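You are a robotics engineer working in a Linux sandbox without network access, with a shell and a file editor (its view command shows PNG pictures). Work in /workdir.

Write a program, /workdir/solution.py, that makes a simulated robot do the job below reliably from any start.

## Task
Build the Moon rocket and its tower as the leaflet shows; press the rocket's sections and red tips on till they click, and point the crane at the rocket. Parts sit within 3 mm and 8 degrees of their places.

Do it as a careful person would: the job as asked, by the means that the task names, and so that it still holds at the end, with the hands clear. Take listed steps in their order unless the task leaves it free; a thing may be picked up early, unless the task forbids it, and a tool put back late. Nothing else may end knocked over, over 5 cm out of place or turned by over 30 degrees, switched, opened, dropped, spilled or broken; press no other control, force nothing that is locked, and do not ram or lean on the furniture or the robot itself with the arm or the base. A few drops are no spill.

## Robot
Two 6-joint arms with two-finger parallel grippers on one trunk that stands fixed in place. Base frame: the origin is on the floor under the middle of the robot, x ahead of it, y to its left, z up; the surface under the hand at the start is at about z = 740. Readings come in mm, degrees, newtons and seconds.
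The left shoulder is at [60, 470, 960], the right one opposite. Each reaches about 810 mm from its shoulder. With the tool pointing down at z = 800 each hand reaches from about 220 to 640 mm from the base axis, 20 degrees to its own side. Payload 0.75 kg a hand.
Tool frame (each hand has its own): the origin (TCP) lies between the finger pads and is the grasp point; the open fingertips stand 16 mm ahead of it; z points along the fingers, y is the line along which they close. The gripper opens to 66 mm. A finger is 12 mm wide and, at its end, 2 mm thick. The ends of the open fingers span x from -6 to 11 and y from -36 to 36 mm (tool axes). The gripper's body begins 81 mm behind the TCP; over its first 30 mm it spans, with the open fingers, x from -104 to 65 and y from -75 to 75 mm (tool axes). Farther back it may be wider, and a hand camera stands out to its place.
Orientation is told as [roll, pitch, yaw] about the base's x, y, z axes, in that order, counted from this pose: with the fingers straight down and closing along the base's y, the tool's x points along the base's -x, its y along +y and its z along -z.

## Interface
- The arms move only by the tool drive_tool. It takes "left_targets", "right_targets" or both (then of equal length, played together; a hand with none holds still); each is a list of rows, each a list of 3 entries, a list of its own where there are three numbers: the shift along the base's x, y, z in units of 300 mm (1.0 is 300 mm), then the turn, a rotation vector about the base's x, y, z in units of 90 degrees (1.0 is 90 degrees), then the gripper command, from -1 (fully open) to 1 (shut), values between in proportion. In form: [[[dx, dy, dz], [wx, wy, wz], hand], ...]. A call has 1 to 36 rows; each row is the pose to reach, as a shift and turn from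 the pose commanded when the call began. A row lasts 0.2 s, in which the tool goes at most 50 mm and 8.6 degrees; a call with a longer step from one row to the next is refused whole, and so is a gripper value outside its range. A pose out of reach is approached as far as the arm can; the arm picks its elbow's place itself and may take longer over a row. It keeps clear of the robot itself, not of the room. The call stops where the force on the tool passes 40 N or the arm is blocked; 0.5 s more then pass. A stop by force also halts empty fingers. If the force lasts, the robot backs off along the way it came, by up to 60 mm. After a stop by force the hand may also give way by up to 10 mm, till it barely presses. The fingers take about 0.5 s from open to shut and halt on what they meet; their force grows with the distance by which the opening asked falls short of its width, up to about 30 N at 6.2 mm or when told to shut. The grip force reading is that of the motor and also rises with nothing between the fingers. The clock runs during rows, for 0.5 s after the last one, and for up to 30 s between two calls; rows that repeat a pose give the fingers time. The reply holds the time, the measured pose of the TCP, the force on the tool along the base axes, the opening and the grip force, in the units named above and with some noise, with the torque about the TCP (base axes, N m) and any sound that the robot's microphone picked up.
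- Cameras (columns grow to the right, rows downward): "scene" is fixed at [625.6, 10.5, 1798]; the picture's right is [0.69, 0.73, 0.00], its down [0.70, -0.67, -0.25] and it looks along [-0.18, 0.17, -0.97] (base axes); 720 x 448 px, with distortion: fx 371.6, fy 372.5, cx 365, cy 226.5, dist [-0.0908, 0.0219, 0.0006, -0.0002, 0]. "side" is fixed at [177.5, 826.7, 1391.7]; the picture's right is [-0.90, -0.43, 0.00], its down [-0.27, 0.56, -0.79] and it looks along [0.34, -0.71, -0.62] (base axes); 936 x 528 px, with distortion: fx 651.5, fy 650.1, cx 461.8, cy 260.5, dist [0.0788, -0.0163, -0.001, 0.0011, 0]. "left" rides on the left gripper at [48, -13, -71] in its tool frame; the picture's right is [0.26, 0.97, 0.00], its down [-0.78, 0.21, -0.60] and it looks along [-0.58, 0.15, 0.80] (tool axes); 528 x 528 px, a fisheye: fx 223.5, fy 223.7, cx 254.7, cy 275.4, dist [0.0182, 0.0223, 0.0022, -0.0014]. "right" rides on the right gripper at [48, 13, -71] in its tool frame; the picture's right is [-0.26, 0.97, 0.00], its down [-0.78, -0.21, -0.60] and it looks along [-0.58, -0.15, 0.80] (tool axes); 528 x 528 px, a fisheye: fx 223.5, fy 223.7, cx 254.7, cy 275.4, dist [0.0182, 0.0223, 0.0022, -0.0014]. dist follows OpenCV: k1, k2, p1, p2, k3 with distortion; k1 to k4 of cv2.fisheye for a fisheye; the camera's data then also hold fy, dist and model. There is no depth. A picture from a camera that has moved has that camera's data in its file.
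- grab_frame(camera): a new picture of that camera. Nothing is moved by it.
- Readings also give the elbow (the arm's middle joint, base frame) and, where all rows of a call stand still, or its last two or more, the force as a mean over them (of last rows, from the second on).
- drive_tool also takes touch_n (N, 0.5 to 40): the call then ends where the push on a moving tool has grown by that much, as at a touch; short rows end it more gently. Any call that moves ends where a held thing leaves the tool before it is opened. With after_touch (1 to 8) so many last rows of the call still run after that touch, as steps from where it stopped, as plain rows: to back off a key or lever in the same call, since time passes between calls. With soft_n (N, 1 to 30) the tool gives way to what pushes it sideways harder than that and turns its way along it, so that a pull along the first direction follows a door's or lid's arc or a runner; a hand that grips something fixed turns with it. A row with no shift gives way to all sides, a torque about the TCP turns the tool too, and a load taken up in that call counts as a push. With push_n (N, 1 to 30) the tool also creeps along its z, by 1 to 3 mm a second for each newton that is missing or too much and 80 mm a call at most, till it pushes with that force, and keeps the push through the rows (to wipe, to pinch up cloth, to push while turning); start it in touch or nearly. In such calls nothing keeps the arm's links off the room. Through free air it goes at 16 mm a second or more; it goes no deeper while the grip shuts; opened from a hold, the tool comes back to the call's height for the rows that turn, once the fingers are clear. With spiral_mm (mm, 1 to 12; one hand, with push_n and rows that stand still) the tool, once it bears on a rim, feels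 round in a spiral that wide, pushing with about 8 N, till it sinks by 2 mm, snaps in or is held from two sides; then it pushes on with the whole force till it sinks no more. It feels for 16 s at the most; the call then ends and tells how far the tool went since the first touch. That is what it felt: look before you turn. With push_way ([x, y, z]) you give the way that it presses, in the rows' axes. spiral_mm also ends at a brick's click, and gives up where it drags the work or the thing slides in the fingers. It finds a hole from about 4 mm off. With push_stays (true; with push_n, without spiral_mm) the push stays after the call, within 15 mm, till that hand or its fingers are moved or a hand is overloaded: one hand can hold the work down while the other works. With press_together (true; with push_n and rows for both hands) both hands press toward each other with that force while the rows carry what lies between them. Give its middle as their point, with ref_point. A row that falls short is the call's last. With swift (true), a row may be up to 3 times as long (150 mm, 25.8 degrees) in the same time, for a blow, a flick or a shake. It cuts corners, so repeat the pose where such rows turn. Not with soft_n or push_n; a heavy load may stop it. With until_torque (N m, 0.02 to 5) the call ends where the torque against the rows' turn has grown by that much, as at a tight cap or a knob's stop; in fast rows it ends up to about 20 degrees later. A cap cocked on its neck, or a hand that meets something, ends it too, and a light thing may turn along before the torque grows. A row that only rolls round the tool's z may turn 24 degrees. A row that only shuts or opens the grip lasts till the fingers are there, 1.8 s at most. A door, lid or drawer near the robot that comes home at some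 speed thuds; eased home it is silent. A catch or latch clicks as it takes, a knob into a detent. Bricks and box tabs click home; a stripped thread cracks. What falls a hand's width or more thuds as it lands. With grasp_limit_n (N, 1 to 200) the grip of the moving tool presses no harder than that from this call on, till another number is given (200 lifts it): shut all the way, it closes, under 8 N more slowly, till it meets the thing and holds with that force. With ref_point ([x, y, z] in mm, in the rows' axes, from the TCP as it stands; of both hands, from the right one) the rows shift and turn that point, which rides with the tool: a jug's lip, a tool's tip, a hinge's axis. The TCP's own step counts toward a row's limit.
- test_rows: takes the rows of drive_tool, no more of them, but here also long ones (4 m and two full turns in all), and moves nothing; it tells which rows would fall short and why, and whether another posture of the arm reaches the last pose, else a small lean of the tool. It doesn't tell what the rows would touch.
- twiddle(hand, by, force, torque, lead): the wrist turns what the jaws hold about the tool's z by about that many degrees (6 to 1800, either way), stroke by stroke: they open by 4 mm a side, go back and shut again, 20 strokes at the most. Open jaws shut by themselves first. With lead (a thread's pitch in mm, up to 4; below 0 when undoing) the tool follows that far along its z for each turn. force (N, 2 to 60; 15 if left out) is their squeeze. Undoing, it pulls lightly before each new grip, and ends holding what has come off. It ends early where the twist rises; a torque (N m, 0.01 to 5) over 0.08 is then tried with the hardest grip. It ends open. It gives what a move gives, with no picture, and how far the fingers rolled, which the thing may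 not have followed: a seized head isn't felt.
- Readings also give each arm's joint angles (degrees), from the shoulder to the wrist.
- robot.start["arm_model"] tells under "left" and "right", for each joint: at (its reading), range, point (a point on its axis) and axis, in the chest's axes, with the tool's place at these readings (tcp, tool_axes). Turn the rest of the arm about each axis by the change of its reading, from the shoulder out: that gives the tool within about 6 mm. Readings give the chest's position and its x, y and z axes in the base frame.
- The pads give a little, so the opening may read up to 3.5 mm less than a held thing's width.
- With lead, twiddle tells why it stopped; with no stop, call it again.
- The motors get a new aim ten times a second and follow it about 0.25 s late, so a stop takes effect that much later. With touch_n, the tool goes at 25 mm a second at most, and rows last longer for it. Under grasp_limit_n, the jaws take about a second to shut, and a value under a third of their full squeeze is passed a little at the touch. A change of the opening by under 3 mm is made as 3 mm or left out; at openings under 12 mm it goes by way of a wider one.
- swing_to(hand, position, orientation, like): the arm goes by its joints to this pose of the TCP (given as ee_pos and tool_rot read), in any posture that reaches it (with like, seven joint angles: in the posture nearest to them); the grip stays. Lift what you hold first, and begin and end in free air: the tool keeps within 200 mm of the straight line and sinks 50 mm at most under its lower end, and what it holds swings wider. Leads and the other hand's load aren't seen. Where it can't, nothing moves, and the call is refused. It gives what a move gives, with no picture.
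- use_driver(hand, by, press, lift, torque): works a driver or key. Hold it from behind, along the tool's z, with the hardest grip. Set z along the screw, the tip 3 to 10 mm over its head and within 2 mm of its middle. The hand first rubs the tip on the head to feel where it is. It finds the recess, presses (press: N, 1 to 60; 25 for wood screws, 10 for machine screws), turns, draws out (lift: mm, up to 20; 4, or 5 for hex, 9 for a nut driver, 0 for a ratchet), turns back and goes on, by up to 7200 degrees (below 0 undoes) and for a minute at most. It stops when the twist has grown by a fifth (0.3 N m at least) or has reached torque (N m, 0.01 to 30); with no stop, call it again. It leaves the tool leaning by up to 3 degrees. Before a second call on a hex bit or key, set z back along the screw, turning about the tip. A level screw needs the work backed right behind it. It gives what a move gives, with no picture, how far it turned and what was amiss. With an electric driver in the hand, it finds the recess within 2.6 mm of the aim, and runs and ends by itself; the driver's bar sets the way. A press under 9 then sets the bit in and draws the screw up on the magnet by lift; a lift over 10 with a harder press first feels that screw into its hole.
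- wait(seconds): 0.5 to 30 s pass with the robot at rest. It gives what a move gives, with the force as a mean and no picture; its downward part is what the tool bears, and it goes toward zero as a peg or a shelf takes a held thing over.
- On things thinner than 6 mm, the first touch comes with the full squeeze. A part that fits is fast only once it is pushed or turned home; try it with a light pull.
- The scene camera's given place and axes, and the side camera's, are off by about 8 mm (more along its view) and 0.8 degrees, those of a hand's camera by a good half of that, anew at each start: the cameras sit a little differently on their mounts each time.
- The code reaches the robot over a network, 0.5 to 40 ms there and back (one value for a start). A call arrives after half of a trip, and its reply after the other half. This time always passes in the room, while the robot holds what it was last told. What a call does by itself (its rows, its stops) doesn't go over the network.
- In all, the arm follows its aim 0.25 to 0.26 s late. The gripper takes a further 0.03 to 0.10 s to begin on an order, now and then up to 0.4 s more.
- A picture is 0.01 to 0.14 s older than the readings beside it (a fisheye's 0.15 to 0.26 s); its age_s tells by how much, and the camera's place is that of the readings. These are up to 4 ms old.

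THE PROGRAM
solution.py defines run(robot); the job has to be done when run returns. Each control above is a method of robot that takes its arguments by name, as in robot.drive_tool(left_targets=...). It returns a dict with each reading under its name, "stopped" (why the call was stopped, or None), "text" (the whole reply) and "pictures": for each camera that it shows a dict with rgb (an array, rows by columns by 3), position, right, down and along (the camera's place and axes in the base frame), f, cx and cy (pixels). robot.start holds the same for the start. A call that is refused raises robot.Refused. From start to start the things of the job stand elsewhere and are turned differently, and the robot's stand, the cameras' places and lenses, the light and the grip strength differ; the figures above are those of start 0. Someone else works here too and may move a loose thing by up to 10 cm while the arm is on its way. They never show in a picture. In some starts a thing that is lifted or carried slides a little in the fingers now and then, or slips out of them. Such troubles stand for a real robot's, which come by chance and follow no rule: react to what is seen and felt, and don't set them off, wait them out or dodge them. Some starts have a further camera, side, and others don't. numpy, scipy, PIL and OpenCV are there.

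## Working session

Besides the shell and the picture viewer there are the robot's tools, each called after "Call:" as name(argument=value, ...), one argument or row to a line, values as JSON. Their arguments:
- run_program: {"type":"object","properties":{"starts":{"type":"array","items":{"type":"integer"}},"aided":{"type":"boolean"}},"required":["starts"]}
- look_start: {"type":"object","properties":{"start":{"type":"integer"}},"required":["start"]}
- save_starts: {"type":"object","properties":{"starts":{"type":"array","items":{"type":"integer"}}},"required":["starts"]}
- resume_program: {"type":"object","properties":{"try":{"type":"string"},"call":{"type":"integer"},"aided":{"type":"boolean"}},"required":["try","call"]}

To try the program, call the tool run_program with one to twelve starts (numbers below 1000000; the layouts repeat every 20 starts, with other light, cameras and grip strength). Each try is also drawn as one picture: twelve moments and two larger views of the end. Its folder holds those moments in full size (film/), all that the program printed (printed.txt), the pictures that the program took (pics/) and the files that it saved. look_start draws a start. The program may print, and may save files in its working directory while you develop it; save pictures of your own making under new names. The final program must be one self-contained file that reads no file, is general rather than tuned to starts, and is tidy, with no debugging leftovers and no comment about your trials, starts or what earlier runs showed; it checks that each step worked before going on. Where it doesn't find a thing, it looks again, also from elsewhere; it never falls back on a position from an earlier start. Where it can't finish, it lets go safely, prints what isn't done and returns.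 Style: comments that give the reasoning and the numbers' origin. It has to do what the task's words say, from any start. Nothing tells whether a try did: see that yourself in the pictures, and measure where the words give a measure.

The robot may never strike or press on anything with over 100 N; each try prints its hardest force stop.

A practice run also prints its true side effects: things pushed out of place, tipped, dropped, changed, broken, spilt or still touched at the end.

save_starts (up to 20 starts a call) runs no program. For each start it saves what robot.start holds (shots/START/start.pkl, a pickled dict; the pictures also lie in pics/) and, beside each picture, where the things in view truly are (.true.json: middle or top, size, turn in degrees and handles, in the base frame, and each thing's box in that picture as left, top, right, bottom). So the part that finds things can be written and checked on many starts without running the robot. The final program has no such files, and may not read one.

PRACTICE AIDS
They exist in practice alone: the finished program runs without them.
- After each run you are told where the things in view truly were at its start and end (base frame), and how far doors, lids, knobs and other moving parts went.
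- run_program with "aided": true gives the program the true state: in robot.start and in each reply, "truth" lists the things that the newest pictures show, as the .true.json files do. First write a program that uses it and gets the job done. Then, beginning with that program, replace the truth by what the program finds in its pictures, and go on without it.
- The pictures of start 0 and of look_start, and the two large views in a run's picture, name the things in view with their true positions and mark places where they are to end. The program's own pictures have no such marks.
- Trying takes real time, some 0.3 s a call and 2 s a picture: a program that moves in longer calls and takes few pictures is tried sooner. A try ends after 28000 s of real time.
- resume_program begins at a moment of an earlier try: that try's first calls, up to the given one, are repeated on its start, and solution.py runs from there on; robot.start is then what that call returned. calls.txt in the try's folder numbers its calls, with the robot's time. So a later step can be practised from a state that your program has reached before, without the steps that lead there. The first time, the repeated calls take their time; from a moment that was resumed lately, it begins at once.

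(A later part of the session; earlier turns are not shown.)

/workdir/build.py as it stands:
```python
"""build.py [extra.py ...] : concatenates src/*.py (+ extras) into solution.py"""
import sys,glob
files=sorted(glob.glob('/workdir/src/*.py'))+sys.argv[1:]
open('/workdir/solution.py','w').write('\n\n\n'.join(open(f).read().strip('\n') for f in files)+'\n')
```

```bash
cd /workdir && python build.py ex/dbg.py && cat ex/dbg.py | head -150
```

```text
import pickle,time,traceback,sys
np.set_printoptions(precision=1,suppress=True,linewidth=200)
LOG=[]; DRV=[]; OUT=open('log.txt','w'); CALLS=[0]
class Proxy:
    def __init__(s,robot): s.r=robot; s.start=robot.start; s.Refused=robot.Refused
    def __getattr__(s,n):
        f=getattr(s.r,n)
        def g(**k):
            r=f(**k); CALLS[0]+=1
            x=[l for l in r.get('text','').split('\n') if l and not l.startswith(('left_','right_','time','chest','left joints allow','right joints allow','left joint a','right joint a'))]
            if x and n!='grab_frame': print('%4d         !!'%CALLS[0],x,file=OUT,flush=True)
            return r
        return g
def note(b,*a): print('%4d %5.0f'%(CALLS[0],b.reply['time']),*a,file=OUT,flush=True)
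def dd(d): return np.r_[d[:3],np.degrees(d[3:])]
def hook(cls,name):
    def deco(f):
        orig=getattr(cls,name); setattr(cls,name,lambda self,*a,**k: f(orig,self,*a,**k))
    return deco
def held_err(b,arm):
    leg=getattr(b,'leg',None)
    if not arm.held or not leg: return ''
    st=leg.station.step; G=(st.ground(b.pad).T@st.local if st else leg.station.T)@leg.end_spin; d=dd(gap(G,arm.held.T))
    return 'part %s'%d if norm(d[:2])<30 else ''
@hook(Picture,'__init__')
def _(orig,p,data): orig(p,data); p.data=data
@hook(Rig,'follow')
def _(orig,b,arm,path,rest=1,free=True,**o):
    q0,c0,l0=arm.q,arm.chain.angles(arm.command),arm.bias.copy(); orig(b,arm,path,rest,free,**o)
    DRV.append(dict(call=CALLS[0],hand=arm.hand,q0=q0,c0=c0,path=np.array(path),cmd=arm.chain.angles(arm.command),q=arm.q,slack=arm.slack,lead=l0,free=free,rest=rest,stop=b.reply['stopped'],F=arm.force,J=arm.chain.jacobian(arm.q)))
@hook(Rig,'move')
def _(orig,b,arm,goal,*a,**k):
    orig(b,arm,goal,*a,**k); note(b,'  move',dd(gap(goal,arm.T))[:3],held_err(b,arm),'F',arm.force)
@hook(Rig,'stir')
def _(orig,b,arm,c,r,f):
    orig(b,arm,c,r,f); note(b,'  stir',r,held_err(b,arm),'F',arm.force)
@hook(Rig,'grip')
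def _(orig,b,arm,w,*a):
    T=arm.T; orig(b,arm,w,*a); note(b,'  grip',w,'->',arm.width,b.reply[arm.hand+'_grasp_force'],dd(gap(T,arm.T))[:3])
@hook(Rig,'bear')
def _(orig,b,arm,line,f):
    orig(b,arm,line,f); L=b.line; note(b,'    bear %d trim'%f,(line-L)[:2,3],'off',dd(gap(L,arm.T)),'F',arm.force,'w',arm.width)
@hook(Rig,'press')
def _(orig,b,arm,line,most,done):
    b.line=line; orig(b,arm,line,most,done)
@hook(Surveyor,'travel')
def _(orig,b,arm,goal):
    orig(b,arm,goal); note(b,' travel',arm.hand,goal[:3,3].round(),dd(gap(goal,arm.T))[:3],'q',np.degrees(arm.q).round(),'bias',np.degrees(arm.bias))
@hook(Surveyor,'look')
def _(orig,b,pic,free=None,*a,**k):
    arm=pic.parent; T=arm.T; B={x:x.local for x in free or {}}; P=[x.T for x in b.landmarks]
    f=orig(b,pic,free,*a,**k)
    note(b,'  look',*['%s %.2f/%d'%(x.name[0],*f.seen(x))+(' MOVED%s'%dd(gap(p,x.T))[[0,1,5]] if norm(gap(p,x.T))>2 else '') for x,p in zip(b.landmarks,P) if f.seen(x)[1]>10],'arm',dd(gap(T,arm.T))[:3],*['| %s %.2f/%d %s'%(x.name,*f.seen(x),dd(gap(B[x],x.local))) for x in B],held_err(b,arm),'LOST %s'%[x.name for x in b.lost] if b.lost else '')
    LOG.append(dict(call=CALLS[0],pic={k:v for k,v in pic.data.items() if k!='rgb'},T=pic.T,hand=arm.hand,q=arm.q,width=arm.width,tool=arm.T,bodies=[(x.name,x.T,getattr(x.parent,'hand',None)) for x in b.things]))
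    return f
@hook(Finder,'find')
def _(orig,f,views,*a):
    t=time.process_time(); body,share=orig(f,views,*a)
    print('           FIND',f.name,'%.2f'%share,*((body.T[:3,3].round(),'yaw %.0f lean %.0f'%(yaw_of(body.T),lean_of(body.T))) if body else ()),'views',len(views),'cpu %.1f'%(time.process_time()-t),file=OUT,flush=True); return body,share
@hook(Builder,'take')
def _(orig,b,part,leg):
    b.leg=leg; h=leg.hold
    note(b,'TAKE',part.name,part.T[:3,3].round(),'lean %.0f'%lean_of(part.T),leg.arm.hand,'tilt %.0f'%bearing([-h[2,2],h[:3,2]@np.cross(h[:3,1],(0,0,1))]),'grip',(h@GRIP_POINT)[:3,3],'to',leg.station.step.title if leg.station.step else leg.station.T[:3,3].round())
    orig(b,part,leg)
for _n in ('mount','set_down','put_away','search','relocate','confirm','press_home','audit','draw_pad','mend'):
    hook(Builder,_n)(lambda orig,b,*a,_n=_n: (note(b,' '+_n.upper()),orig(b,*a))[1])
@hook(Surveyor,'align')
def _(orig,b,pics):
    P=[x.T for x in b.trays]; orig(b,pics); note(b,' ALIGN',*[dd(gap(p,x.T))[[0,1,5]] for p,x in zip(P,b.trays)])
@hook(Surveyor,'missed')
def _(orig,b,fit,body):
    r=orig(b,fit,body)
    if r or (sys._getframe(2).f_code.co_name=='audit'): note(b,'    missed' if r else '    audit',body.name,'%.2f/%d'%fit.seen(body))
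    return r
@hook(Mishap,'__init__')
def _(orig,e,*a): orig(e,*a); print('%4d       MISHAP'%CALLS[0],*a,file=OUT,flush=True)
_print=print
def print(*a,**k):
    if 'file' not in k and sys.exc_info()[0] not in (None,Mishap): _print('EXC',traceback.format_exc(),file=OUT,flush=True)
    _print(*a,**k)
_run=run
def run(robot):
    t=time.time()
    try: _run(Proxy(robot))
    finally:
        pickle.dump(LOG,open('log.pkl','wb')); pickle.dump(DRV,open('drv.pkl','wb')); print('real %.0f cpu %.0f'%(time.time()-t,time.process_time()),file=OUT,flush=True)
```

Call:
run_program(
  starts=[99,100,101,102,105,106],
)

```text
start 99: the program ran to its end; ended at 1222 s after 664 calls; force stops 0; side effects: none; picture: runs/047_start99/film.png
truly, at the start (base frame, mm): launch pad middle [425.0, 112.0, 758.0], turned -78.0 degrees; tail section middle [412.0, 465.0, 765.0], turned -175.0 degrees; red tail fin middle [283.0, 449.0, 761.0], turned -92.0 degrees; red tail fin middle [279.0, 354.0, 761.0], turned -92.0 degrees; red tail fin middle [325.0, 447.0, 761.0], turned -92.0 degrees; red tail fin middle [321.0, 353.0, 761.0], turned -92.0 degrees; strap-on booster middle [483.0, 377.0, 797.0], turned -92.0 degrees; tower section middle [496.0, -179.0, 800.0], turned -89.0 degrees; strap-on booster middle [481.0, 317.0, 797.0], turned -92.0 degrees; tower section middle [497.0, -239.0, 800.0], turned -89.0 degrees; yellow crane middle [397.0, -203.0, 759.0], turned -89.0 degrees; first stage middle [483.0, 452.0, 788.0], turned -92.0 degrees; black interstage ring middle [307.0, -106.0, 756.0], turned -89.0 degrees; second stage middle [491.0, -102.0, 776.0], turned -89.0 degrees; third stage middle [399.0, -96.0, 767.0], turned -89.0 degrees; silver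 capsule middle [309.0, -180.0, 761.0], turned -89.0 degrees
truly, at the end (base frame, mm): launch pad middle [425.0, 112.0, 758.0], turned -78.0 degrees; tail section middle [434.0, 74.0, 783.0], turned 147.0 degrees; red tail fin middle [468.0, 52.0, 779.0], turned -32.0 degrees; red tail fin middle [456.0, 108.0, 779.0], turned 58.0 degrees; red tail fin middle [399.0, 96.0, 779.0], turned 147.0 degrees; red tail fin middle [412.0, 39.0, 779.0], turned -122.0 degrees; strap-on booster middle [443.0, 30.0, 815.0], turned -146.0 degrees; tower section middle [409.0, 186.0, 918.0], turned 12.0 degrees; strap-on booster middle [425.0, 117.0, 815.0], turned -150.0 degrees; tower section middle [409.0, 186.0, 818.0], turned -77.0 degrees; yellow crane middle [414.0, 161.0, 977.0], turned -78.0 degrees; first stage middle [434.0, 74.0, 841.0], turned -123.0 degrees; black interstage ring middle [434.0, 74.0, 889.0], turned -70.0 degrees; second stage middle [434.0, 74.0, 925.0], turned -12.0 degrees; third stage middle [434.0, 74.0, 972.0], turned -88.0 degrees; silver capsule middle [434.0, 74.0, 1004.0], turned 58.0 degrees
Trying again: something near the tail has been moved.
The rocket and its tower are built.

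start 100: the program ran to its end; ended at 1246 s after 710 calls; force stops 0; side effects: none; picture: runs/047_start100/film.png
truly, at the start (base frame, mm): launch pad middle [536.0, 150.0, 758.0], turned 18.0 degrees; tail section middle [496.0, 452.0, 765.0], turned 78.0 degrees; red tail fin middle [382.0, 434.0, 761.0], turned -90.0 degrees; red tail fin middle [382.0, 339.0, 761.0], turned -90.0 degrees; red tail fin middle [424.0, 434.0, 761.0], turned -90.0 degrees; red tail fin middle [424.0, 339.0, 761.0], turned -90.0 degrees; strap-on booster middle [585.0, 370.0, 797.0], turned -90.0 degrees; tower section middle [593.0, -191.0, 800.0], turned -96.0 degrees; strap-on booster middle [585.0, 310.0, 797.0], turned -90.0 degrees; tower section middle [587.0, -251.0, 800.0], turned -96.0 degrees; yellow crane middle [500.0, -176.0, 759.0], turned -147.0 degrees; first stage middle [582.0, 445.0, 788.0], turned -90.0 degrees; black interstage ring middle [415.0, -95.0, 756.0], turned -96.0 degrees; second stage middle [598.0, -114.0, 776.0], turned -96.0 degrees; third stage middle [508.0, -96.0, 767.0], turned -96.0 degrees; silver capsule middle [408.0, -168.0, 761.0], turned -96.0 degrees
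truly, at the end (base frame, mm): launch pad middle [517.0, 155.0, 758.0], turned 6.0 degrees; tail section middle [557.0, 160.0, 783.0], turned 51.0 degrees; red tail fin middle [583.0, 191.0, 779.0], turned 51.0 degrees; red tail fin middle [531.0, 127.0, 779.0], turned -129.0 degrees; red tail fin middle [525.0, 185.0, 779.0], turned 141.0 degrees; red tail fin middle [589.0, 133.0, 779.0], turned -40.0 degrees; strap-on booster middle [513.0, 154.0, 815.0], turned -95.0 degrees; tower section middle [442.0, 147.0, 918.0], turned -83.0 degrees; strap-on booster middle [601.0, 164.0, 815.0], turned -78.0 degrees; tower section middle [442.0, 147.0, 818.0], turned 6.0 degrees; yellow crane middle [466.0, 150.0, 977.0], turned 7.0 degrees; first stage middle [557.0, 160.0, 841.0], turned -92.0 degrees; black interstage ring middle [557.0, 160.0, 889.0], turned -70.0 degrees; second stage middle [557.0, 160.0, 925.0], turned -68.0 degrees; third stage middle [557.0, 160.0, 972.0], turned -44.0 degrees; silver capsule middle [557.0, 160.0, 1004.0], turned -59.0 degrees
Trying again: the tip isn't where it was.
Trying again: the booster isn't in its place.
The rocket and its tower are built.

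start 101: the program ran to its end; ended at 1027 s after 583 calls; force stops 0; side effects: none; picture: runs/047_start101/film.png
truly, at the start (base frame, mm): launch pad middle [413.0, 32.0, 758.0], turned 175.0 degrees; tail section middle [392.0, 399.0, 765.0], turned -87.0 degrees; red tail fin middle [284.0, 382.0, 761.0], turned -87.0 degrees; red tail fin middle [289.0, 288.0, 761.0], turned -87.0 degrees; red tail fin middle [326.0, 384.0, 761.0], turned -87.0 degrees; red tail fin middle [331.0, 290.0, 761.0], turned -87.0 degrees; strap-on booster middle [490.0, 328.0, 797.0], turned -87.0 degrees; tower section middle [499.0, -239.0, 800.0], turned -94.0 degrees; strap-on booster middle [493.0, 268.0, 797.0], turned -87.0 degrees; tower section middle [495.0, -299.0, 800.0], turned -94.0 degrees; yellow crane middle [390.0, -240.0, 759.0], turned -50.0 degrees; first stage middle [484.0, 403.0, 788.0], turned -87.0 degrees; black interstage ring middle [318.0, -149.0, 756.0], turned -94.0 degrees; second stage middle [502.0, -162.0, 776.0], turned -94.0 degrees; third stage middle [410.0, -148.0, 767.0], turned -94.0 degrees; silver capsule middle [313.0, -223.0, 761.0], turned -94.0 degrees
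truly, at the end (base frame, mm): launch pad middle [413.0, 32.0, 758.0], turned 175.0 degrees; tail section middle [373.0, 36.0, 783.0], turned -140.0 degrees; red tail fin middle [400.0, 4.0, 779.0], turned -50.0 degrees; red tail fin middle [342.0, 9.0, 779.0], turned -139.0 degrees; red tail fin middle [346.0, 67.0, 779.0], turned 130.0 degrees; red tail fin middle [404.0, 62.0, 779.0], turned 40.0 degrees; strap-on booster middle [329.0, 39.0, 815.0], turned -70.0 degrees; tower section middle [487.0, 27.0, 918.0], turned -95.0 degrees; strap-on booster middle [417.0, 32.0, 815.0], turned -60.0 degrees; tower section middle [487.0, 26.0, 818.0], turned -95.0 degrees; yellow crane middle [463.0, 28.0, 977.0], turned 176.0 degrees; first stage middle [373.0, 36.0, 841.0], turned -129.0 degrees; black interstage ring middle [373.0, 36.0, 889.0], turned -60.0 degrees; second stage middle [373.0, 36.0, 925.0], turned -16.0 degrees; third stage middle [373.0, 36.0, 972.0], turned -38.0 degrees; silver capsule middle [373.0, 36.0, 1004.0], turned 146.0 degrees
The rocket and its tower are built.

start 102: the program ran to its end; ended at 1091 s after 618 calls; force stops 0; side effects: none; picture: runs/047_start102/film.png
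truly, at the start (base frame, mm): launch pad middle [420.0, 47.0, 758.0], turned 136.0 degrees; tail section middle [390.0, 395.0, 765.0], turned -93.0 degrees; red tail fin middle [282.0, 389.0, 761.0], turned -93.0 degrees; red tail fin middle [277.0, 294.0, 761.0], turned -93.0 degrees; red tail fin middle [324.0, 387.0, 761.0], turned -93.0 degrees; red tail fin middle [319.0, 292.0, 761.0], turned -93.0 degrees; strap-on booster middle [482.0, 316.0, 797.0], turned -93.0 degrees; tower section middle [485.0, -230.0, 800.0], turned -90.0 degrees; strap-on booster middle [479.0, 256.0, 797.0], turned -93.0 degrees; tower section middle [485.0, -290.0, 800.0], turned -90.0 degrees; yellow crane middle [395.0, -282.0, 759.0], turned -38.0 degrees; first stage middle [482.0, 391.0, 788.0], turned -93.0 degrees; black interstage ring middle [298.0, -153.0, 756.0], turned -90.0 degrees; second stage middle [482.0, -153.0, 776.0], turned -90.0 degrees; third stage middle [390.0, -145.0, 767.0], turned -90.0 degrees; silver capsule middle [298.0, -227.0, 761.0], turned -90.0 degrees
truly, at the end (base frame, mm): launch pad middle [420.0, 47.0, 758.0], turned 136.0 degrees; tail section middle [391.0, 75.0, 783.0], turned -89.0 degrees; red tail fin middle [350.0, 74.0, 779.0], turned -179.0 degrees; red tail fin middle [391.0, 34.0, 779.0], turned -89.0 degrees; red tail fin middle [390.0, 116.0, 779.0], turned 91.0 degrees; red tail fin middle [432.0, 75.0, 779.0], turned 1.0 degrees; strap-on booster middle [359.0, 106.0, 815.0], turned -113.0 degrees; tower section middle [473.0, -5.0, 818.0], turned -134.0 degrees; strap-on booster middle [423.0, 44.0, 815.0], turned -115.0 degrees; tower section middle [473.0, -6.0, 918.0], turned 45.0 degrees; yellow crane middle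 [456.0, 12.0, 977.0], turned 135.0 degrees; first stage middle [391.0, 75.0, 841.0], turned -126.0 degrees; black interstage ring middle [391.0, 75.0, 889.0], turned -89.0 degrees; second stage middle [391.0, 75.0, 925.0], turned 11.0 degrees; third stage middle [391.0, 75.0, 972.0], turned 37.0 degrees; silver capsule middle [391.0, 75.0, 1004.0], turned 59.0 degrees
The rocket and its tower are built.

start 105: the program ran to its end; ended at 1251 s after 670 calls; force stops 0; side effects: none; picture: runs/047_start105/film.png
truly, at the start (base frame, mm): launch pad middle [413.0, -48.0, 758.0], turned -120.0 degrees; tail section middle [435.0, 301.0, 765.0], turned -88.0 degrees; red tail fin middle [328.0, 286.0, 761.0], turned -88.0 degrees; red tail fin middle [331.0, 191.0, 761.0], turned -88.0 degrees; red tail fin middle [370.0, 287.0, 761.0], turned -88.0 degrees; red tail fin middle [373.0, 193.0, 761.0], turned -88.0 degrees; strap-on booster middle [533.0, 230.0, 797.0], turned -88.0 degrees; tower section middle [535.0, -330.0, 800.0], turned -90.0 degrees; strap-on booster middle [535.0, 170.0, 797.0], turned -88.0 degrees; tower section middle [535.0, -390.0, 800.0], turned -90.0 degrees; yellow crane middle [435.0, -353.0, 759.0], turned -90.0 degrees; first stage middle [527.0, 304.0, 788.0], turned -88.0 degrees; black interstage ring middle [348.0, -253.0, 756.0], turned -90.0 degrees; second stage middle [532.0, -253.0, 776.0], turned -90.0 degrees; third stage middle [440.0, -245.0, 767.0], turned -90.0 degrees; silver capsule middle [348.0, -327.0, 761.0], turned -90.0 degrees
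truly, at the end (base frame, mm): launch pad middle [413.0, -48.0, 758.0], turned -120.0 degrees; tail section middle [393.0, -83.0, 783.0], turned -165.0 degrees; red tail fin middle [403.0, -122.0, 779.0], turned -75.0 degrees; red tail fin middle [353.0, -94.0, 779.0], turned -165.0 degrees; red tail fin middle [382.0, -43.0, 779.0], turned 105.0 degrees; red tail fin middle [433.0, -72.0, 779.0], turned 15.0 degrees; strap-on booster middle [371.0, -122.0, 815.0], turned -142.0 degrees; tower section middle [451.0, 16.0, 918.0], turned -30.0 degrees; strap-on booster middle [415.0, -45.0, 815.0], turned -133.0 degrees; tower section middle [451.0, 16.0, 818.0], turned 60.0 degrees; yellow crane middle [439.0, -5.0, 977.0], turned -119.0 degrees; first stage middle [393.0, -83.0, 841.0], turned -43.0 degrees; black interstage ring middle [393.0, -83.0, 889.0], turned -79.0 degrees; second stage middle [393.0, -83.0, 925.0], turned -94.0 degrees; third stage middle [393.0, -83.0, 972.0], turned -72.0 degrees; silver capsule middle [393.0, -83.0, 1004.0], turned 0.0 degrees
Trying again: the capsule isn't where it was.
The rocket and its tower are built.

start 106: the program ran to its end; ended at 1080 s after 632 calls; force stops 0; side effects: none; picture: runs/047_start106/film.png
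truly, at the start (base frame, mm): launch pad middle [427.0, 81.0, 758.0], turned 11.0 degrees; tail section middle [440.0, 395.0, 765.0], turned -90.0 degrees; red tail fin middle [332.0, 384.0, 761.0], turned -90.0 degrees; red tail fin middle [332.0, 289.0, 761.0], turned -90.0 degrees; red tail fin middle [374.0, 384.0, 761.0], turned -90.0 degrees; red tail fin middle [374.0, 289.0, 761.0], turned -90.0 degrees; strap-on booster middle [535.0, 320.0, 797.0], turned -90.0 degrees; tower section middle [535.0, -230.0, 800.0], turned -90.0 degrees; strap-on booster middle [535.0, 260.0, 797.0], turned -90.0 degrees; tower section middle [535.0, -290.0, 800.0], turned -90.0 degrees; yellow crane middle [442.0, -259.0, 759.0], turned -5.0 degrees; first stage middle [532.0, 395.0, 788.0], turned -90.0 degrees; black interstage ring middle [348.0, -153.0, 756.0], turned -90.0 degrees; second stage middle [532.0, -153.0, 776.0], turned -90.0 degrees; third stage middle [440.0, -145.0, 767.0], turned -90.0 degrees; silver capsule middle [348.0, -227.0, 761.0], turned -90.0 degrees
truly, at the end (base frame, mm): launch pad middle [426.0, 81.0, 758.0], turned 12.0 degrees; tail section middle [466.0, 90.0, 783.0], turned -123.0 degrees; red tail fin middle [443.0, 55.0, 779.0], turned -123.0 degrees; red tail fin middle [488.0, 124.0, 779.0], turned 56.0 degrees; red tail fin middle [431.0, 112.0, 779.0], turned 146.0 degrees; red tail fin middle [500.0, 67.0, 779.0], turned -33.0 degrees; strap-on booster middle [509.0, 98.0, 815.0], turned -61.0 degrees; tower section middle [353.0, 67.0, 818.0], turned -168.0 degrees; strap-on booster middle [422.0, 80.0, 815.0], turned -56.0 degrees; tower section middle [353.0, 66.0, 918.0], turned -79.0 degrees; yellow crane middle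 [377.0, 71.0, 977.0], turned 11.0 degrees; first stage middle [466.0, 90.0, 841.0], turned -123.0 degrees; black interstage ring middle [466.0, 90.0, 889.0], turned -41.0 degrees; second stage middle [466.0, 90.0, 925.0], turned -3.0 degrees; third stage middle [466.0, 90.0, 972.0], turned 22.0 degrees; silver capsule middle [466.0, 90.0, 1004.0], turned 61.0 degrees
The rocket and its tower are built.
```

```bash
cd /workdir && for s in 99 100 101 102 105 106; do echo == $s; grep -E "MISHAP|INJECT|EXC|PUT_AWAY|DRAW|MEND|SEARCH" runs/047_start$s/log.txt; grep "!!" runs/047_start$s/log.txt | cut -c1-170; done; python pst.py 047
```

```text
== 99
  34    88  SEARCH
  37       MISHAP something near the tail has been moved
  37   130  SEARCH
 187         !! ['heard: snap']
 261         !! ['heard: snap']
 290         !! ['stopped in row 3 (left hand): the held thing left the tool; the commanded pose is now the measured one']
 296         !! ['stopped in row 3 (left hand): the held thing left the tool; the commanded pose is now the measured one']
 301         !! ['stopped in row 1 (left hand): the held thing left the tool; the commanded pose is now the measured one']
 318         !! ['heard: snap']
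 359         !! ['heard: snap']
 402         !! ['heard: snap']
 440         !! ['heard: snap']
 479         !! ['heard: snap']
 519         !! ['heard: snap']
== 100
  34    86  SEARCH
  34    86  DRAW_PAD
 248       MISHAP the tip isn't where it was
 248   468  SEARCH
 306       MISHAP the booster isn't in its place
 306   560  PUT_AWAY
 199         !! ['heard: snap']
 285         !! ['heard: snap']
 348         !! ['heard: snap']
 388         !! ['heard: snap']
 449         !! ['heard: snap']
 492         !! ['heard: snap']
 533         !! ['heard: snap']
 591         !! ['heard: snap']
== 101
  34    88  SEARCH
 190         !! ['heard: snap']
 270         !! ['heard: snap']
 308         !! ['heard: snap']
 343         !! ['heard: snap']
 384         !! ['heard: snap']
 423         !! ['heard: snap']
 460         !! ['heard: snap']
 493         !! ['heard: snap']
== 102
  34    90  SEARCH
 172         !! ['heard: snap']
 252         !! ['heard: snap']
 293         !! ['heard: snap']
 326         !! ['heard: snap']
 368         !! ['heard: snap']
 445         !! ['heard: snap']
 484         !! ['heard: snap']
 523         !! ['heard: snap']
== 105
  34    90  SEARCH
 486       MISHAP the capsule isn't where it was
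 486   889  SEARCH
 199         !! ['heard: snap']
 312         !! ['heard: snap']
 351         !! ['heard: snap']
 394         !! ['heard: snap']
 430         !! ['heard: snap']
 477         !! ['heard: snap']
 531         !! ['heard: snap']
 568         !! ['heard: snap']
== 106
  35    88  SEARCH
 192         !! ['heard: snap']
 321         !! ['heard: snap']
 359         !! ['heard: snap']
 397         !! ['heard: snap']
 439         !! ['heard: snap']
 476         !! ['heard: snap']
 518         !! ['heard: snap']
 547         !! ['heard: snap']
first 6 force [20. 22. 24.] stray [0.5 0.8 0.8] prev [0.4 0.7 0.9] sat 0 bears [6.5 8.  9. ]
tip 12 force [16. 20. 24.] stray [0.7 1.1 1.6] prev [0.6 0.9 1.1] sat 1 bears [ 8. 11. 11.]
ring 6 force [20. 24. 28.] stray [0.4 0.6 0.6] prev [0.3 0.5 0.6] sat 0 bears [6.5 7.5 8. ]
second 6 force [20. 22. 28.] stray [0.6 1.  1.2] prev [0.5 0.5 0.6] sat 0 bears [ 7.  9. 10.]
third 6 force [20. 24. 28.] stray [0.6 1.3 1.5] prev [0.5 0.6 0.6] sat 0 bears [ 7.5 12.5 14. ]
capsule 6 force [20. 20. 24.] stray [0.9 1.2 1.3] prev [0.7 1.  1.2] sat 0 bears [8.  8.5 9. ]
escape 6 force [ 8. 12. 16.] stray [0.7 0.9 1. ] prev [0.6 0.7 0.8] sat 1 bears [4.  7.5 8. ]
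047_start102 523 escape right 43 snap 12.0 trim [-3.8  3.9] off [ 0.3 -0.5 -1.4 -0.2  0.1 -0.2] F [-0.7 -1.9  9.6] prev [ 0.4 -0.7 -0.6]
```

```bash
cd /workdir && cat endv.py && python endv.py 047_start99 047_start100 047_start101 047_start102 047_start105 047_start106
```

```text
"""crops of the last two pictures of runs, round the pad"""
import sys,glob,cv2,json,numpy as np
ims=[]
for run in sys.argv[1:]:
    F=sorted((f for f in glob.glob(f'runs/{run}/pics/*.png') if 'left' in f.split('/')[-1] or 'right' in f.split('/')[-1]),key=lambda f:int(f.split('/')[-1].split('_')[0]))[-2:]
    for f in F:
        im=cv2.resize(cv2.imread(f)[110:370,135:395],(390,390),interpolation=cv2.INTER_CUBIC); cv2.putText(im,run,(4,14),0,.5,(0,255,255)); ims.append(im)
ims+=[ims[0]*0]*(-len(ims)%4)
cv2.imwrite('v/a.png',np.vstack([np.hstack(ims[i:i+4]) for i in range(0,len(ims),4)]))
```

View /workdir/v/a.png

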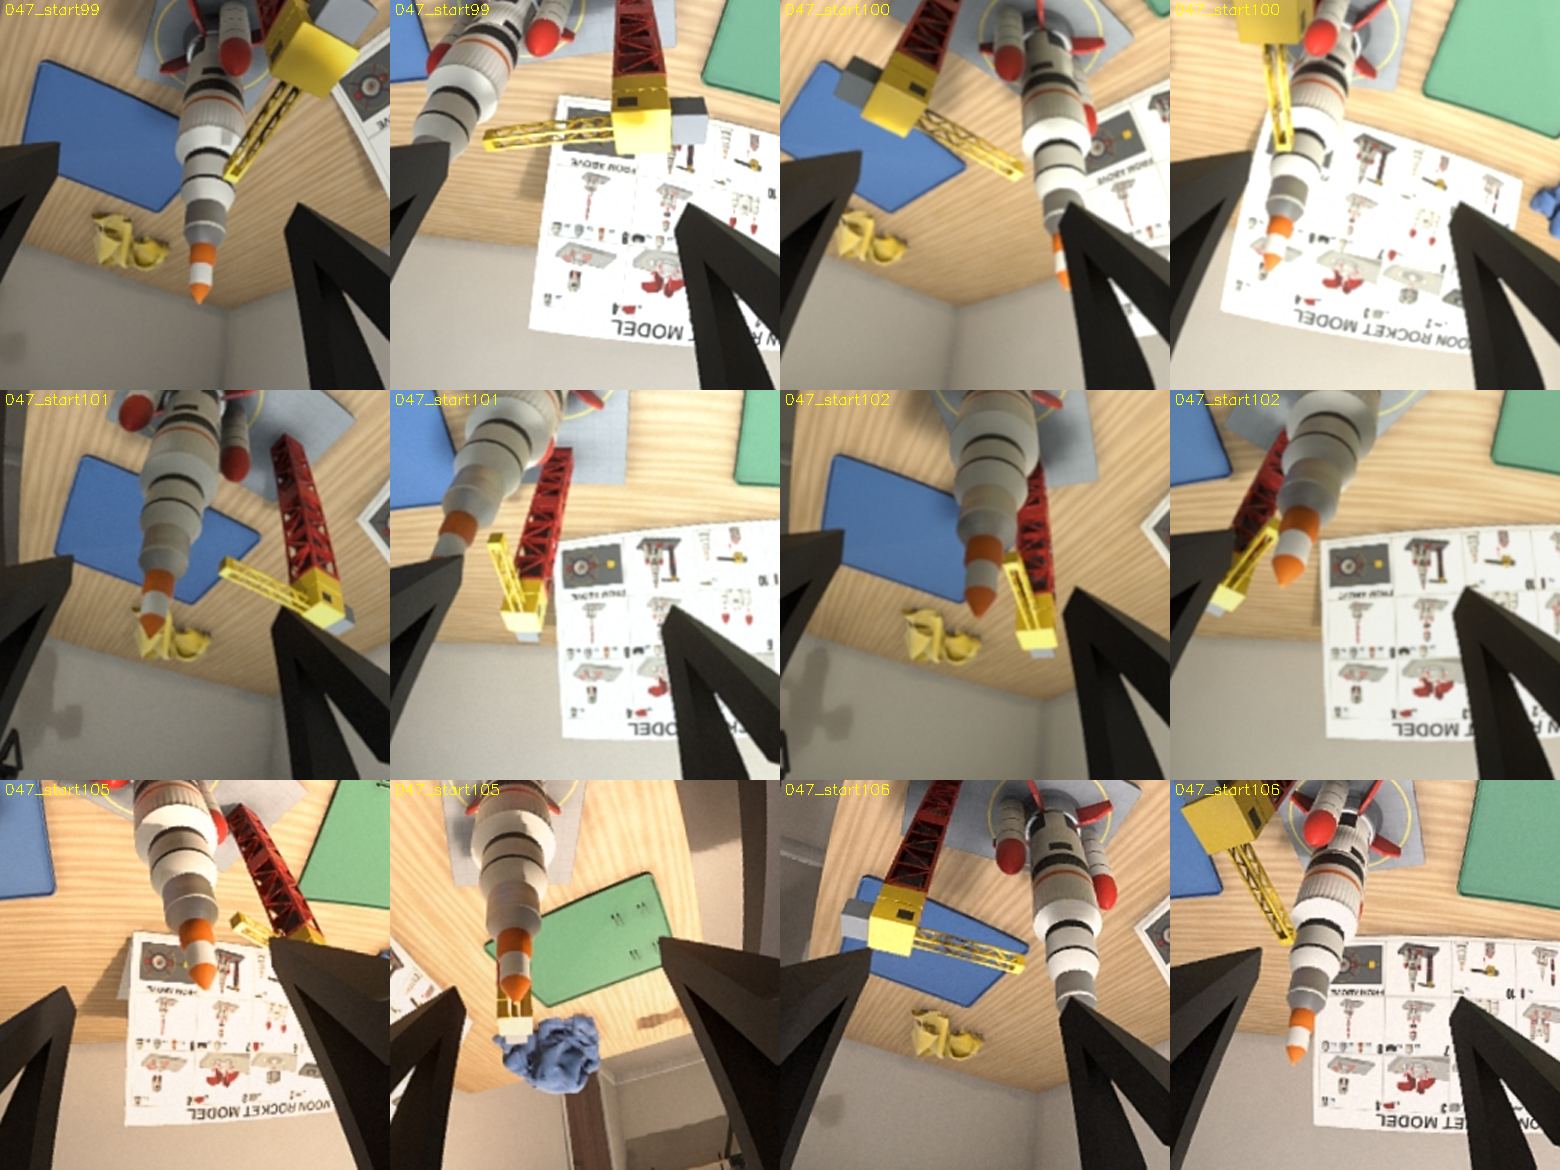

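```bash
cd /workdir && sed -n '/^ 27[0-9] /,/^ 32[0-9] /p' runs/047_start99/log.txt | cut -c1-230 | head -70
```

```text
 270   531   move [-0.1  0.   0.6]  F [ 0.9 -1.1  1.2]
 271   531   look g 0.93/275 p 0.76/43 arm [ 0.1 -0.3  0. ] | tip 1.00/126 [ 0.1 -0.   0.   0.   0.   0. ]  
 272   534   move [-0.5 -0.1 -0.3]  F [-2.9  0.8  1.9]
 273   534   look g 0.93/178 p 0.95/42 arm [ 0.2 -0.3  0.1] | tip 1.00/106 [ 0.2 -0.1  0.   0.   0.  -0. ]  
 274   536   grip 0 -> 25.2 19.7 [-0.2  0.6 -0.2]
 275   538   move [-0.7  0.6 -1.2]  F [ 3.6 -2.6 -3.4]
 276   538   look g 0.94/188 p 0.72/10 arm [ 0.1  0.1 -0.1] | tip 0.96/99 [ 1.6 -0.  -0.5  0.1  0.2  0. ]  
 276   538  MOUNT
 278   548  travel left [449.  34. 911.] [0.1 0.5 1.3] q [ -42.   38.   64.  -20.   64. -121.] bias [ 0.   0.1 -0.1 -0.1  0.1  0.1]
 279   548   look g 0.96/92 b 0.93/201 p 0.93/112 arm [-0.2 -0.6  1.2] | tip 0.95/88 [-1.6  0.3  2.6 -0.  -2.7  0. ] | booster 0.40/0 [ 0.5  0.4  0.   0.   0.  -0. ] part [-1.8  0.7 32.2  2.9 -0.2  0.2] 
 280   551   move [-0.3  1.  -1.3] part [-0.3  1.  10.5 -0.   0.1 -0. ] F [ 0.9 -2.4  2.5]
 281   551   look g 0.93/85 b 0.94/205 p 0.87/116 arm [ 0.1  0.2 -0.2] | tip 0.94/82 [-0.  -0.1  0.7  0.1  0.5  0.1] | booster 0.85/3 [ 0.5  0.3  0.   0.   0.  -0. ] part [-1.2  1.4  9.6 -0.5 -0.   0.1] 
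 282   552   move [-1.4  0.1 -0.9] part [-1.5  0.  10.4 -0.1  0.2  0. ] F [-5.3  5.9 -1. ]
 283   553   move [-0.9 -0.8 -0.7] part [-1.1 -0.9 10.6 -0.1  0.3 -0.1] F [-4.9  5.6 -1.1]
 284   554   move [ 0.4  0.7 -0.8] part [ 0.5  0.8 10.5  0.4 -0.1  0.1] F [ 3.6 -3.5 -2.1]
 285   556   move [ 0.2 -0.4  1.9] part [ 0.2 -0.4  3.7 -0.  -0.1 -0.1] F [ 1.  -1.   2.1]
 286   556   look g 0.96/81 b 0.94/179 p 0.92/124 arm [ 0.3 -0.1  0.5] | tip 0.96/81 [0.  0.1 0.6 0.1 1.4 0.1] part [-0.4 -0.8  3.5 -1.6 -0.2 -0.1] 
 287   557   grip 42.0 -> 42.0 0.0 [ 1.  0. -1.]
 287   557  PRESS_HOME
 288   559   move [-0.2 -0.3  0.3]  F [ 0.1  0.9 -3.6]
 289   559   look g 0.94/143 b 0.95/175 p 0.94/217 arm [-0.   0.  -0.8] | tip 0.89/87 [-0.2 -0.6 -0.2  0.   0.   0. ]  
 290         !! ['stopped in row 3 (left hand): the held thing left the tool; the commanded pose is now the measured one']
 290   562   grip 13 -> 11.5 0.2 [ 3.  -2.2  7.3]
 291   563   grip 42.0 -> 41.7 0.1 [-0.6  0.6 -0.1]
 292   564   move [-0.5  0.5 -2.5]  F [0.4 0.8 0.2]
 293   564   look g 0.96/140 b 0.96/171 p 0.91/210 arm [ 0.2 -0.2  0.5] | tip 0.90/84 [-0.1 -1.1 -0.2  0.   0.   0. ]  
 294   565   move [ 0.5  0.3 -1.8]  F [ 3.7 -2.1 -0.1]
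 295   566   move [1.  0.5 0.7]  F [ 5.6 -5.3 -0.8]
 296         !! ['stopped in row 3 (left hand): the held thing left the tool; the commanded pose is now the measured one']
 296   569   grip 13 -> 12.0 0.5 [ 0.2 -0.6  5.6]
 297   570   grip 42.0 -> 42.0 0.0 [-0.1 -0.   0. ]
 298   571   move [-0.6 -0.1 -3. ]  F [-3.4  1.9  0.1]
 299   571   look g 0.94/142 b 0.97/173 p 0.96/216 arm [ 0.1  0.1 -0. ] | tip 0.92/79 [-0.2  0.1  0.2  0.   0.  -0. ]  
 300   573   move [ 0.1 -0.5  0.2]  F [ 3.4 -4.3 -2. ]
 301         !! ['stopped in row 1 (left hand): the held thing left the tool; the commanded pose is now the measured one']
 301   574   grip 13 -> 12.3 0.7 [1.2 0.3 6. ]
 302   576   grip 42.0 -> 42.3 0.1 [-0.  -0.   0.1]
 303   577   move [ 0.6  0.3 -2.3]  F [ 0.9 -1.   2.1]
 304   577   look g 0.94/143 b 0.98/169 p 0.88/217 arm [ 0.1 -0.2  0.2] | tip 0.92/84 [-0.   0.2 -0.   0.   0.  -0. ]  
 305   578   move [ 1.3  0.6 -0.4]  F [ 2.2 -1.4 -1.4]
 306   579   move [ 0.1  0.1 -0.2]  F [ 5.3 -4.4 -0.3]
 307   581   grip 13 -> 22.4 19.2 [-2.1  0.5 -0.9]
 308   583     bear 4 trim [0. 0.] off [-2.1  0.6  0.1  0.1  0.2 -0.4] F [-4.6  4.2  3. ] w 22.4
 309   584     bear 4 trim [ 1.7 -0.5] off [-1.3  0.8 -0.3  0.2  0.2 -0.3] F [-4.7  4.1  2.2] w 22.4
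 310   585     bear 4 trim [ 2.7 -1.1] off [-0.6  0.1 -0.3  0.1  0.2 -0.4] F [-5.2  3.6  1.7] w 22.4
 311   587     bear 8 trim [ 3.2 -1.2] off [ 1.3 -0.7 -0.6  0.1 -0.  -0.4] F [-4.   3.9  6.2] w 22.4
 312   588     bear 8 trim [ 2.2 -0.6] off [ 2.1 -0.9 -0.4 -0.  -0.1 -0.4] F [ 1.4 -1.2  7.6] w 22.4
 313   589     bear 8 trim [0.5 0.1] off [ 1.6 -0.7 -0.5 -0.  -0.  -0.3] F [ 2.5 -1.8  8.7] w 22.4
 314   591     bear 12 trim [-0.8  0.6] off [ 0.7  0.3 -0.6 -0.4 -0.3  0.3] F [ 3.8 -3.3 13.6] w 22.4
 315   592     bear 12 trim [-1.3  0.4] off [ 0.5  0.4 -0.6 -0.4 -0.3  0.3] F [ 2.5 -3.2 12.3] w 22.4
 316   593     bear 16 trim [-1.7  0.2] off [-1.1  1.1 -0.6 -0.2  0.1  0.1] F [-0.5  1.2 14. ] w 22.4
 317   595     bear 16 trim [-0.8 -0.7] off [-0.6  0.7 -0.7 -0.1  0.1 -0. ] F [-2.1  3.1 14.3] w 22.4
 318         !! ['heard: snap']
 318   596     bear 16 trim [-0.4 -1.3] off [ 0.1  0.  -1.6  0.   0.2 -0.1] F [-0.5  1.2 12.7] w 22.4
 319   597     bear 8 trim [-0.2 -0.7] off [ 0.5  0.3 -1.6  0.2  0.2  0. ] F [ 1.  -0.3  7.4] w 22.4
 320   599     bear 0 trim [0. 0.] off [ 1.1 -0.2 -1.7 -0.  -0.   0.1] F [ 2.  -1.7  0.3] w 22.4
```

```bash
cd /workdir && awk '$1>=286 && $1<=325' runs/047_start100/log.txt | cut -c1-250 | head -70
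```

```text
 286   528     bear 16 trim [ 0.1 -1.2] off [-0.   0.4 -1.4  0.4  0.1 -0.1] F [ 0.1 -0.2 12.8] w 22.9
 287   530     bear 8 trim [ 0.1 -0.8] off [ 0.2  0.1 -1.5  0.2  0.  -0.1] F [ 0.6 -0.7  6.8] w 22.9
 288   531     bear 0 trim [0. 0.] off [ 0.  -0.  -1.4  0.2  0.1 -0.1] F [ 0.3  0.7 -0.8] w 22.9
 289   532   grip 42.0 -> 42.0 0.1 [ 0.2 -0.7  0.4]
 290   535   move [ 0.8 -0.4 -0.9]  F [ 0.1 -0.2 -2.6]
 290   535  CONFIRM
 291   535   look g 0.97/111 b 1.00/48 p 0.98/333 arm [-0.2 -0.3  0.2] | tip 0.75/112 [ 1.4 -0.5 -5.3  1.6  1.5  0. ]  
 291   535 TAKE tip [562. 303. 744.] lean 0 left tilt 24 grip [ 0.  0. 13.] to red tip
 292   541  travel left [561. 304. 825.] [2.4 0.2 2.7] q [-10.  34.  89. -29.  44.  61.] bias [-0.1  0.1  0.1 -0.1 -0.1  0.1]
 293   541   look g 0.64/157 p 0.67/245 arm [0.6 0.5 0.2] | tip 1.00/110 [-1.4 -0.1  0.   0.   0.   0. ]  
 294   543   move [ 0.9 -1.4  0.1]  F [0.7 0.5 2.1]
 295   543   look g 0.93/154 p 0.53/174 arm [ 0.4 -0.2  0.5] | tip 0.78/122 [-0.6  1.5  0.   0.   0.   0. ]  
 296   544   move [ 0.6 -0.1 -0.7]  F [ 5.5 -1.7 -2.6]
 297   547   move [-1.4 -0.7  0.1]  F [ 0.1 -0.4  1.2]
 298   547   look g 0.67/120 p 0.71/98 arm [-0.5  0.9  0.4] | tip 0.98/122 [ 0.4 -0.9  0.   0.   0.  -0. ]  
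 299   548   move [-1.2 -0.2  0.1]  F [-4.6  1.4  1.7]
 300   550   grip 0 -> 25.2 16.9 [ 0.6 -0.2  0.4]
 301   552   move [-2.   0.  -1.8]  F [ 2.8 -0.9 -3.2]
 302   552   look g 1.00/120 p 0.71/113 arm [ 0.2 -0.4  0. ] | tip 0.86/118 [ 0.6  0.1 -0.9 -0.1 -1.4  0. ]  
 302   552  MOUNT
 303   558  travel left [607. 160. 913.] [-1.5 -1.9 -1.7] q [-31.  45.  51.   5.  64. -26.] bias [ 0.   0.1 -0.2 -0.   0.2 -0. ]
 304   558   look g 0.69/87 b 0.97/38 p 0.96/212 arm [-0.1 -0.7 -0.9] | tip 0.95/112 [-0.5  0.2  0.5 -0.5 -0.   0.2] | booster 0.59/54 [-0.4  0.3 -0.2  0.   0.  -0. ] part [-0.5 -3.  30.1  0.  -0.4 -0.8] 
 305   560   move [ 1.2 -0.6  2.2] part [ 1.2 -0.6 14.   0.  -0.1 -0.2] F [-0.4 -0.2  1.5]
 306   560   look g 0.71/85 b 1.00/35 p 0.97/189 arm [-0.  -0.2  0.1] | tip 0.98/107 [ 0.1  0.  -0.2 -0.3 -0.2  0.1] | booster 0.31/42 [-0.2 -0.1 -0.1  0.   0.   0. ] part [ 1.6 -0.5 14.   0.3 -0.3 -0.2] 
 306   560     missed booster 0.31/42
 306       MISHAP the booster isn't in its place
 306   560  PUT_AWAY
 306   560  SET_DOWN
 307   566  travel left [475. 106. 806.] [-1.9 -3.1  0.5] q [-44.  38.  86.  13.  38. -43.] bias [ 0.2 -0.1  0.2  0.1 -0.  -0. ]
 308   566   look g 0.98/60 b 1.00/35 p 0.92/246 arm [ 0.5  1.1 -1.6] | tip 0.95/93 [ 0.1 -0.  -0.7  0.  -1.6 -0. ]  
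 309   568   move [ 0.8  1.5 -0.1]  F [-4.3  3.2  0.8]
 310   570   move [0.1 1.3 2.7]  F [-5.6  5.4  6. ]
 311   571   grip 42.0 -> 42.2 0.5 [ 0.4 -1.4 -1.3]
 312   574   move [-0.7  0.2 -0.9]  F [-0.9 -1.  -3.5]
 313   574   look g 0.97/64 b 1.00/34 p 0.88/302 arm [-0.3 -0.   0.3] | tip 0.93/114 [-0.7 -0.2  0.   0.   0.  -0. ]  
 313   574  AUDIT
 314   581  travel left [ 464.  192. 1070.] [ 1.1 -0.4  0.5] q [-27.  11.  77. -19.  72.  37.] bias [ 0.1 -0.1  0.1 -0.   0.1  0.1]
 315   581   look g 0.81/114 b 0.94/117 p 0.94/196 arm [-0.6 -2.3  1.1]  
 316   586  travel left [ 464.  192. 1070.] [1.3 1.9 0.1] q [-38.  11.  78.  11.  72. -38.] bias [ 0.  -0.1  0.2  0.1  0.  -0.1]
 317   586   look g 0.82/127 b 0.98/48 p 0.97/206 arm [-0.2 -0.3 -0.3]  
 317   586     audit tail 0.70/40
 317   586     audit fin 0.88/10
 317   586     audit fin 0.84/46
 317   586     audit fin 0.93/22
 317   586     audit fin 0.50/1
 317   586     audit first 0.83/114
 317   586     audit booster 0.88/73
 317   586     audit booster 0.80/65
 317   586     audit tip 0.94/127
 317   586 TAKE tip [474. 107. 762.] lean 0 left tilt 24 grip [ 0.  0. 13.] to red tip
 318   591  travel left [474. 107. 843.] [-0.2 -1.   1.5] q [-44.  33.  86.  14.  42. -43.] bias [ 0.1 -0.1  0.3  0.1 -0.2 -0.3]
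 319   591   look g 0.91/100 b 1.00/42 p 0.88/310 arm [ 0.5  0.9 -1.3] | tip 0.84/107 [-0.   0.2  0.   0.   0.  -0. ]  
 320   593   move [ 0.   0.6 -1.3]  F [0.  0.3 2. ]
 321   593   look g 0.96/68 b 1.00/33 p 0.88/300 arm [-0.1 -0.2  0.3] | tip 0.84/119 [ 0.2 -0.2  0.   0.   0.   0. ]  
 322   596   move [-0.2  0.7 -0.1]  F [0.8 0.  1.4]
 323   596   look g 0.98/50 b 1.00/17 p 0.53/364 arm [-0.2  0.4 -0. ] | tip 0.96/125 [ 0.1 -0.2  0.   0.   0.  -0. ]  
 324   598   grip 0 -> 25.2 16.8 [ 0.4 -0.7 -0.2]
 325   600   move [-0.9  0.7 -1.3]  F [ 0.3  0.5 -2.5]
```

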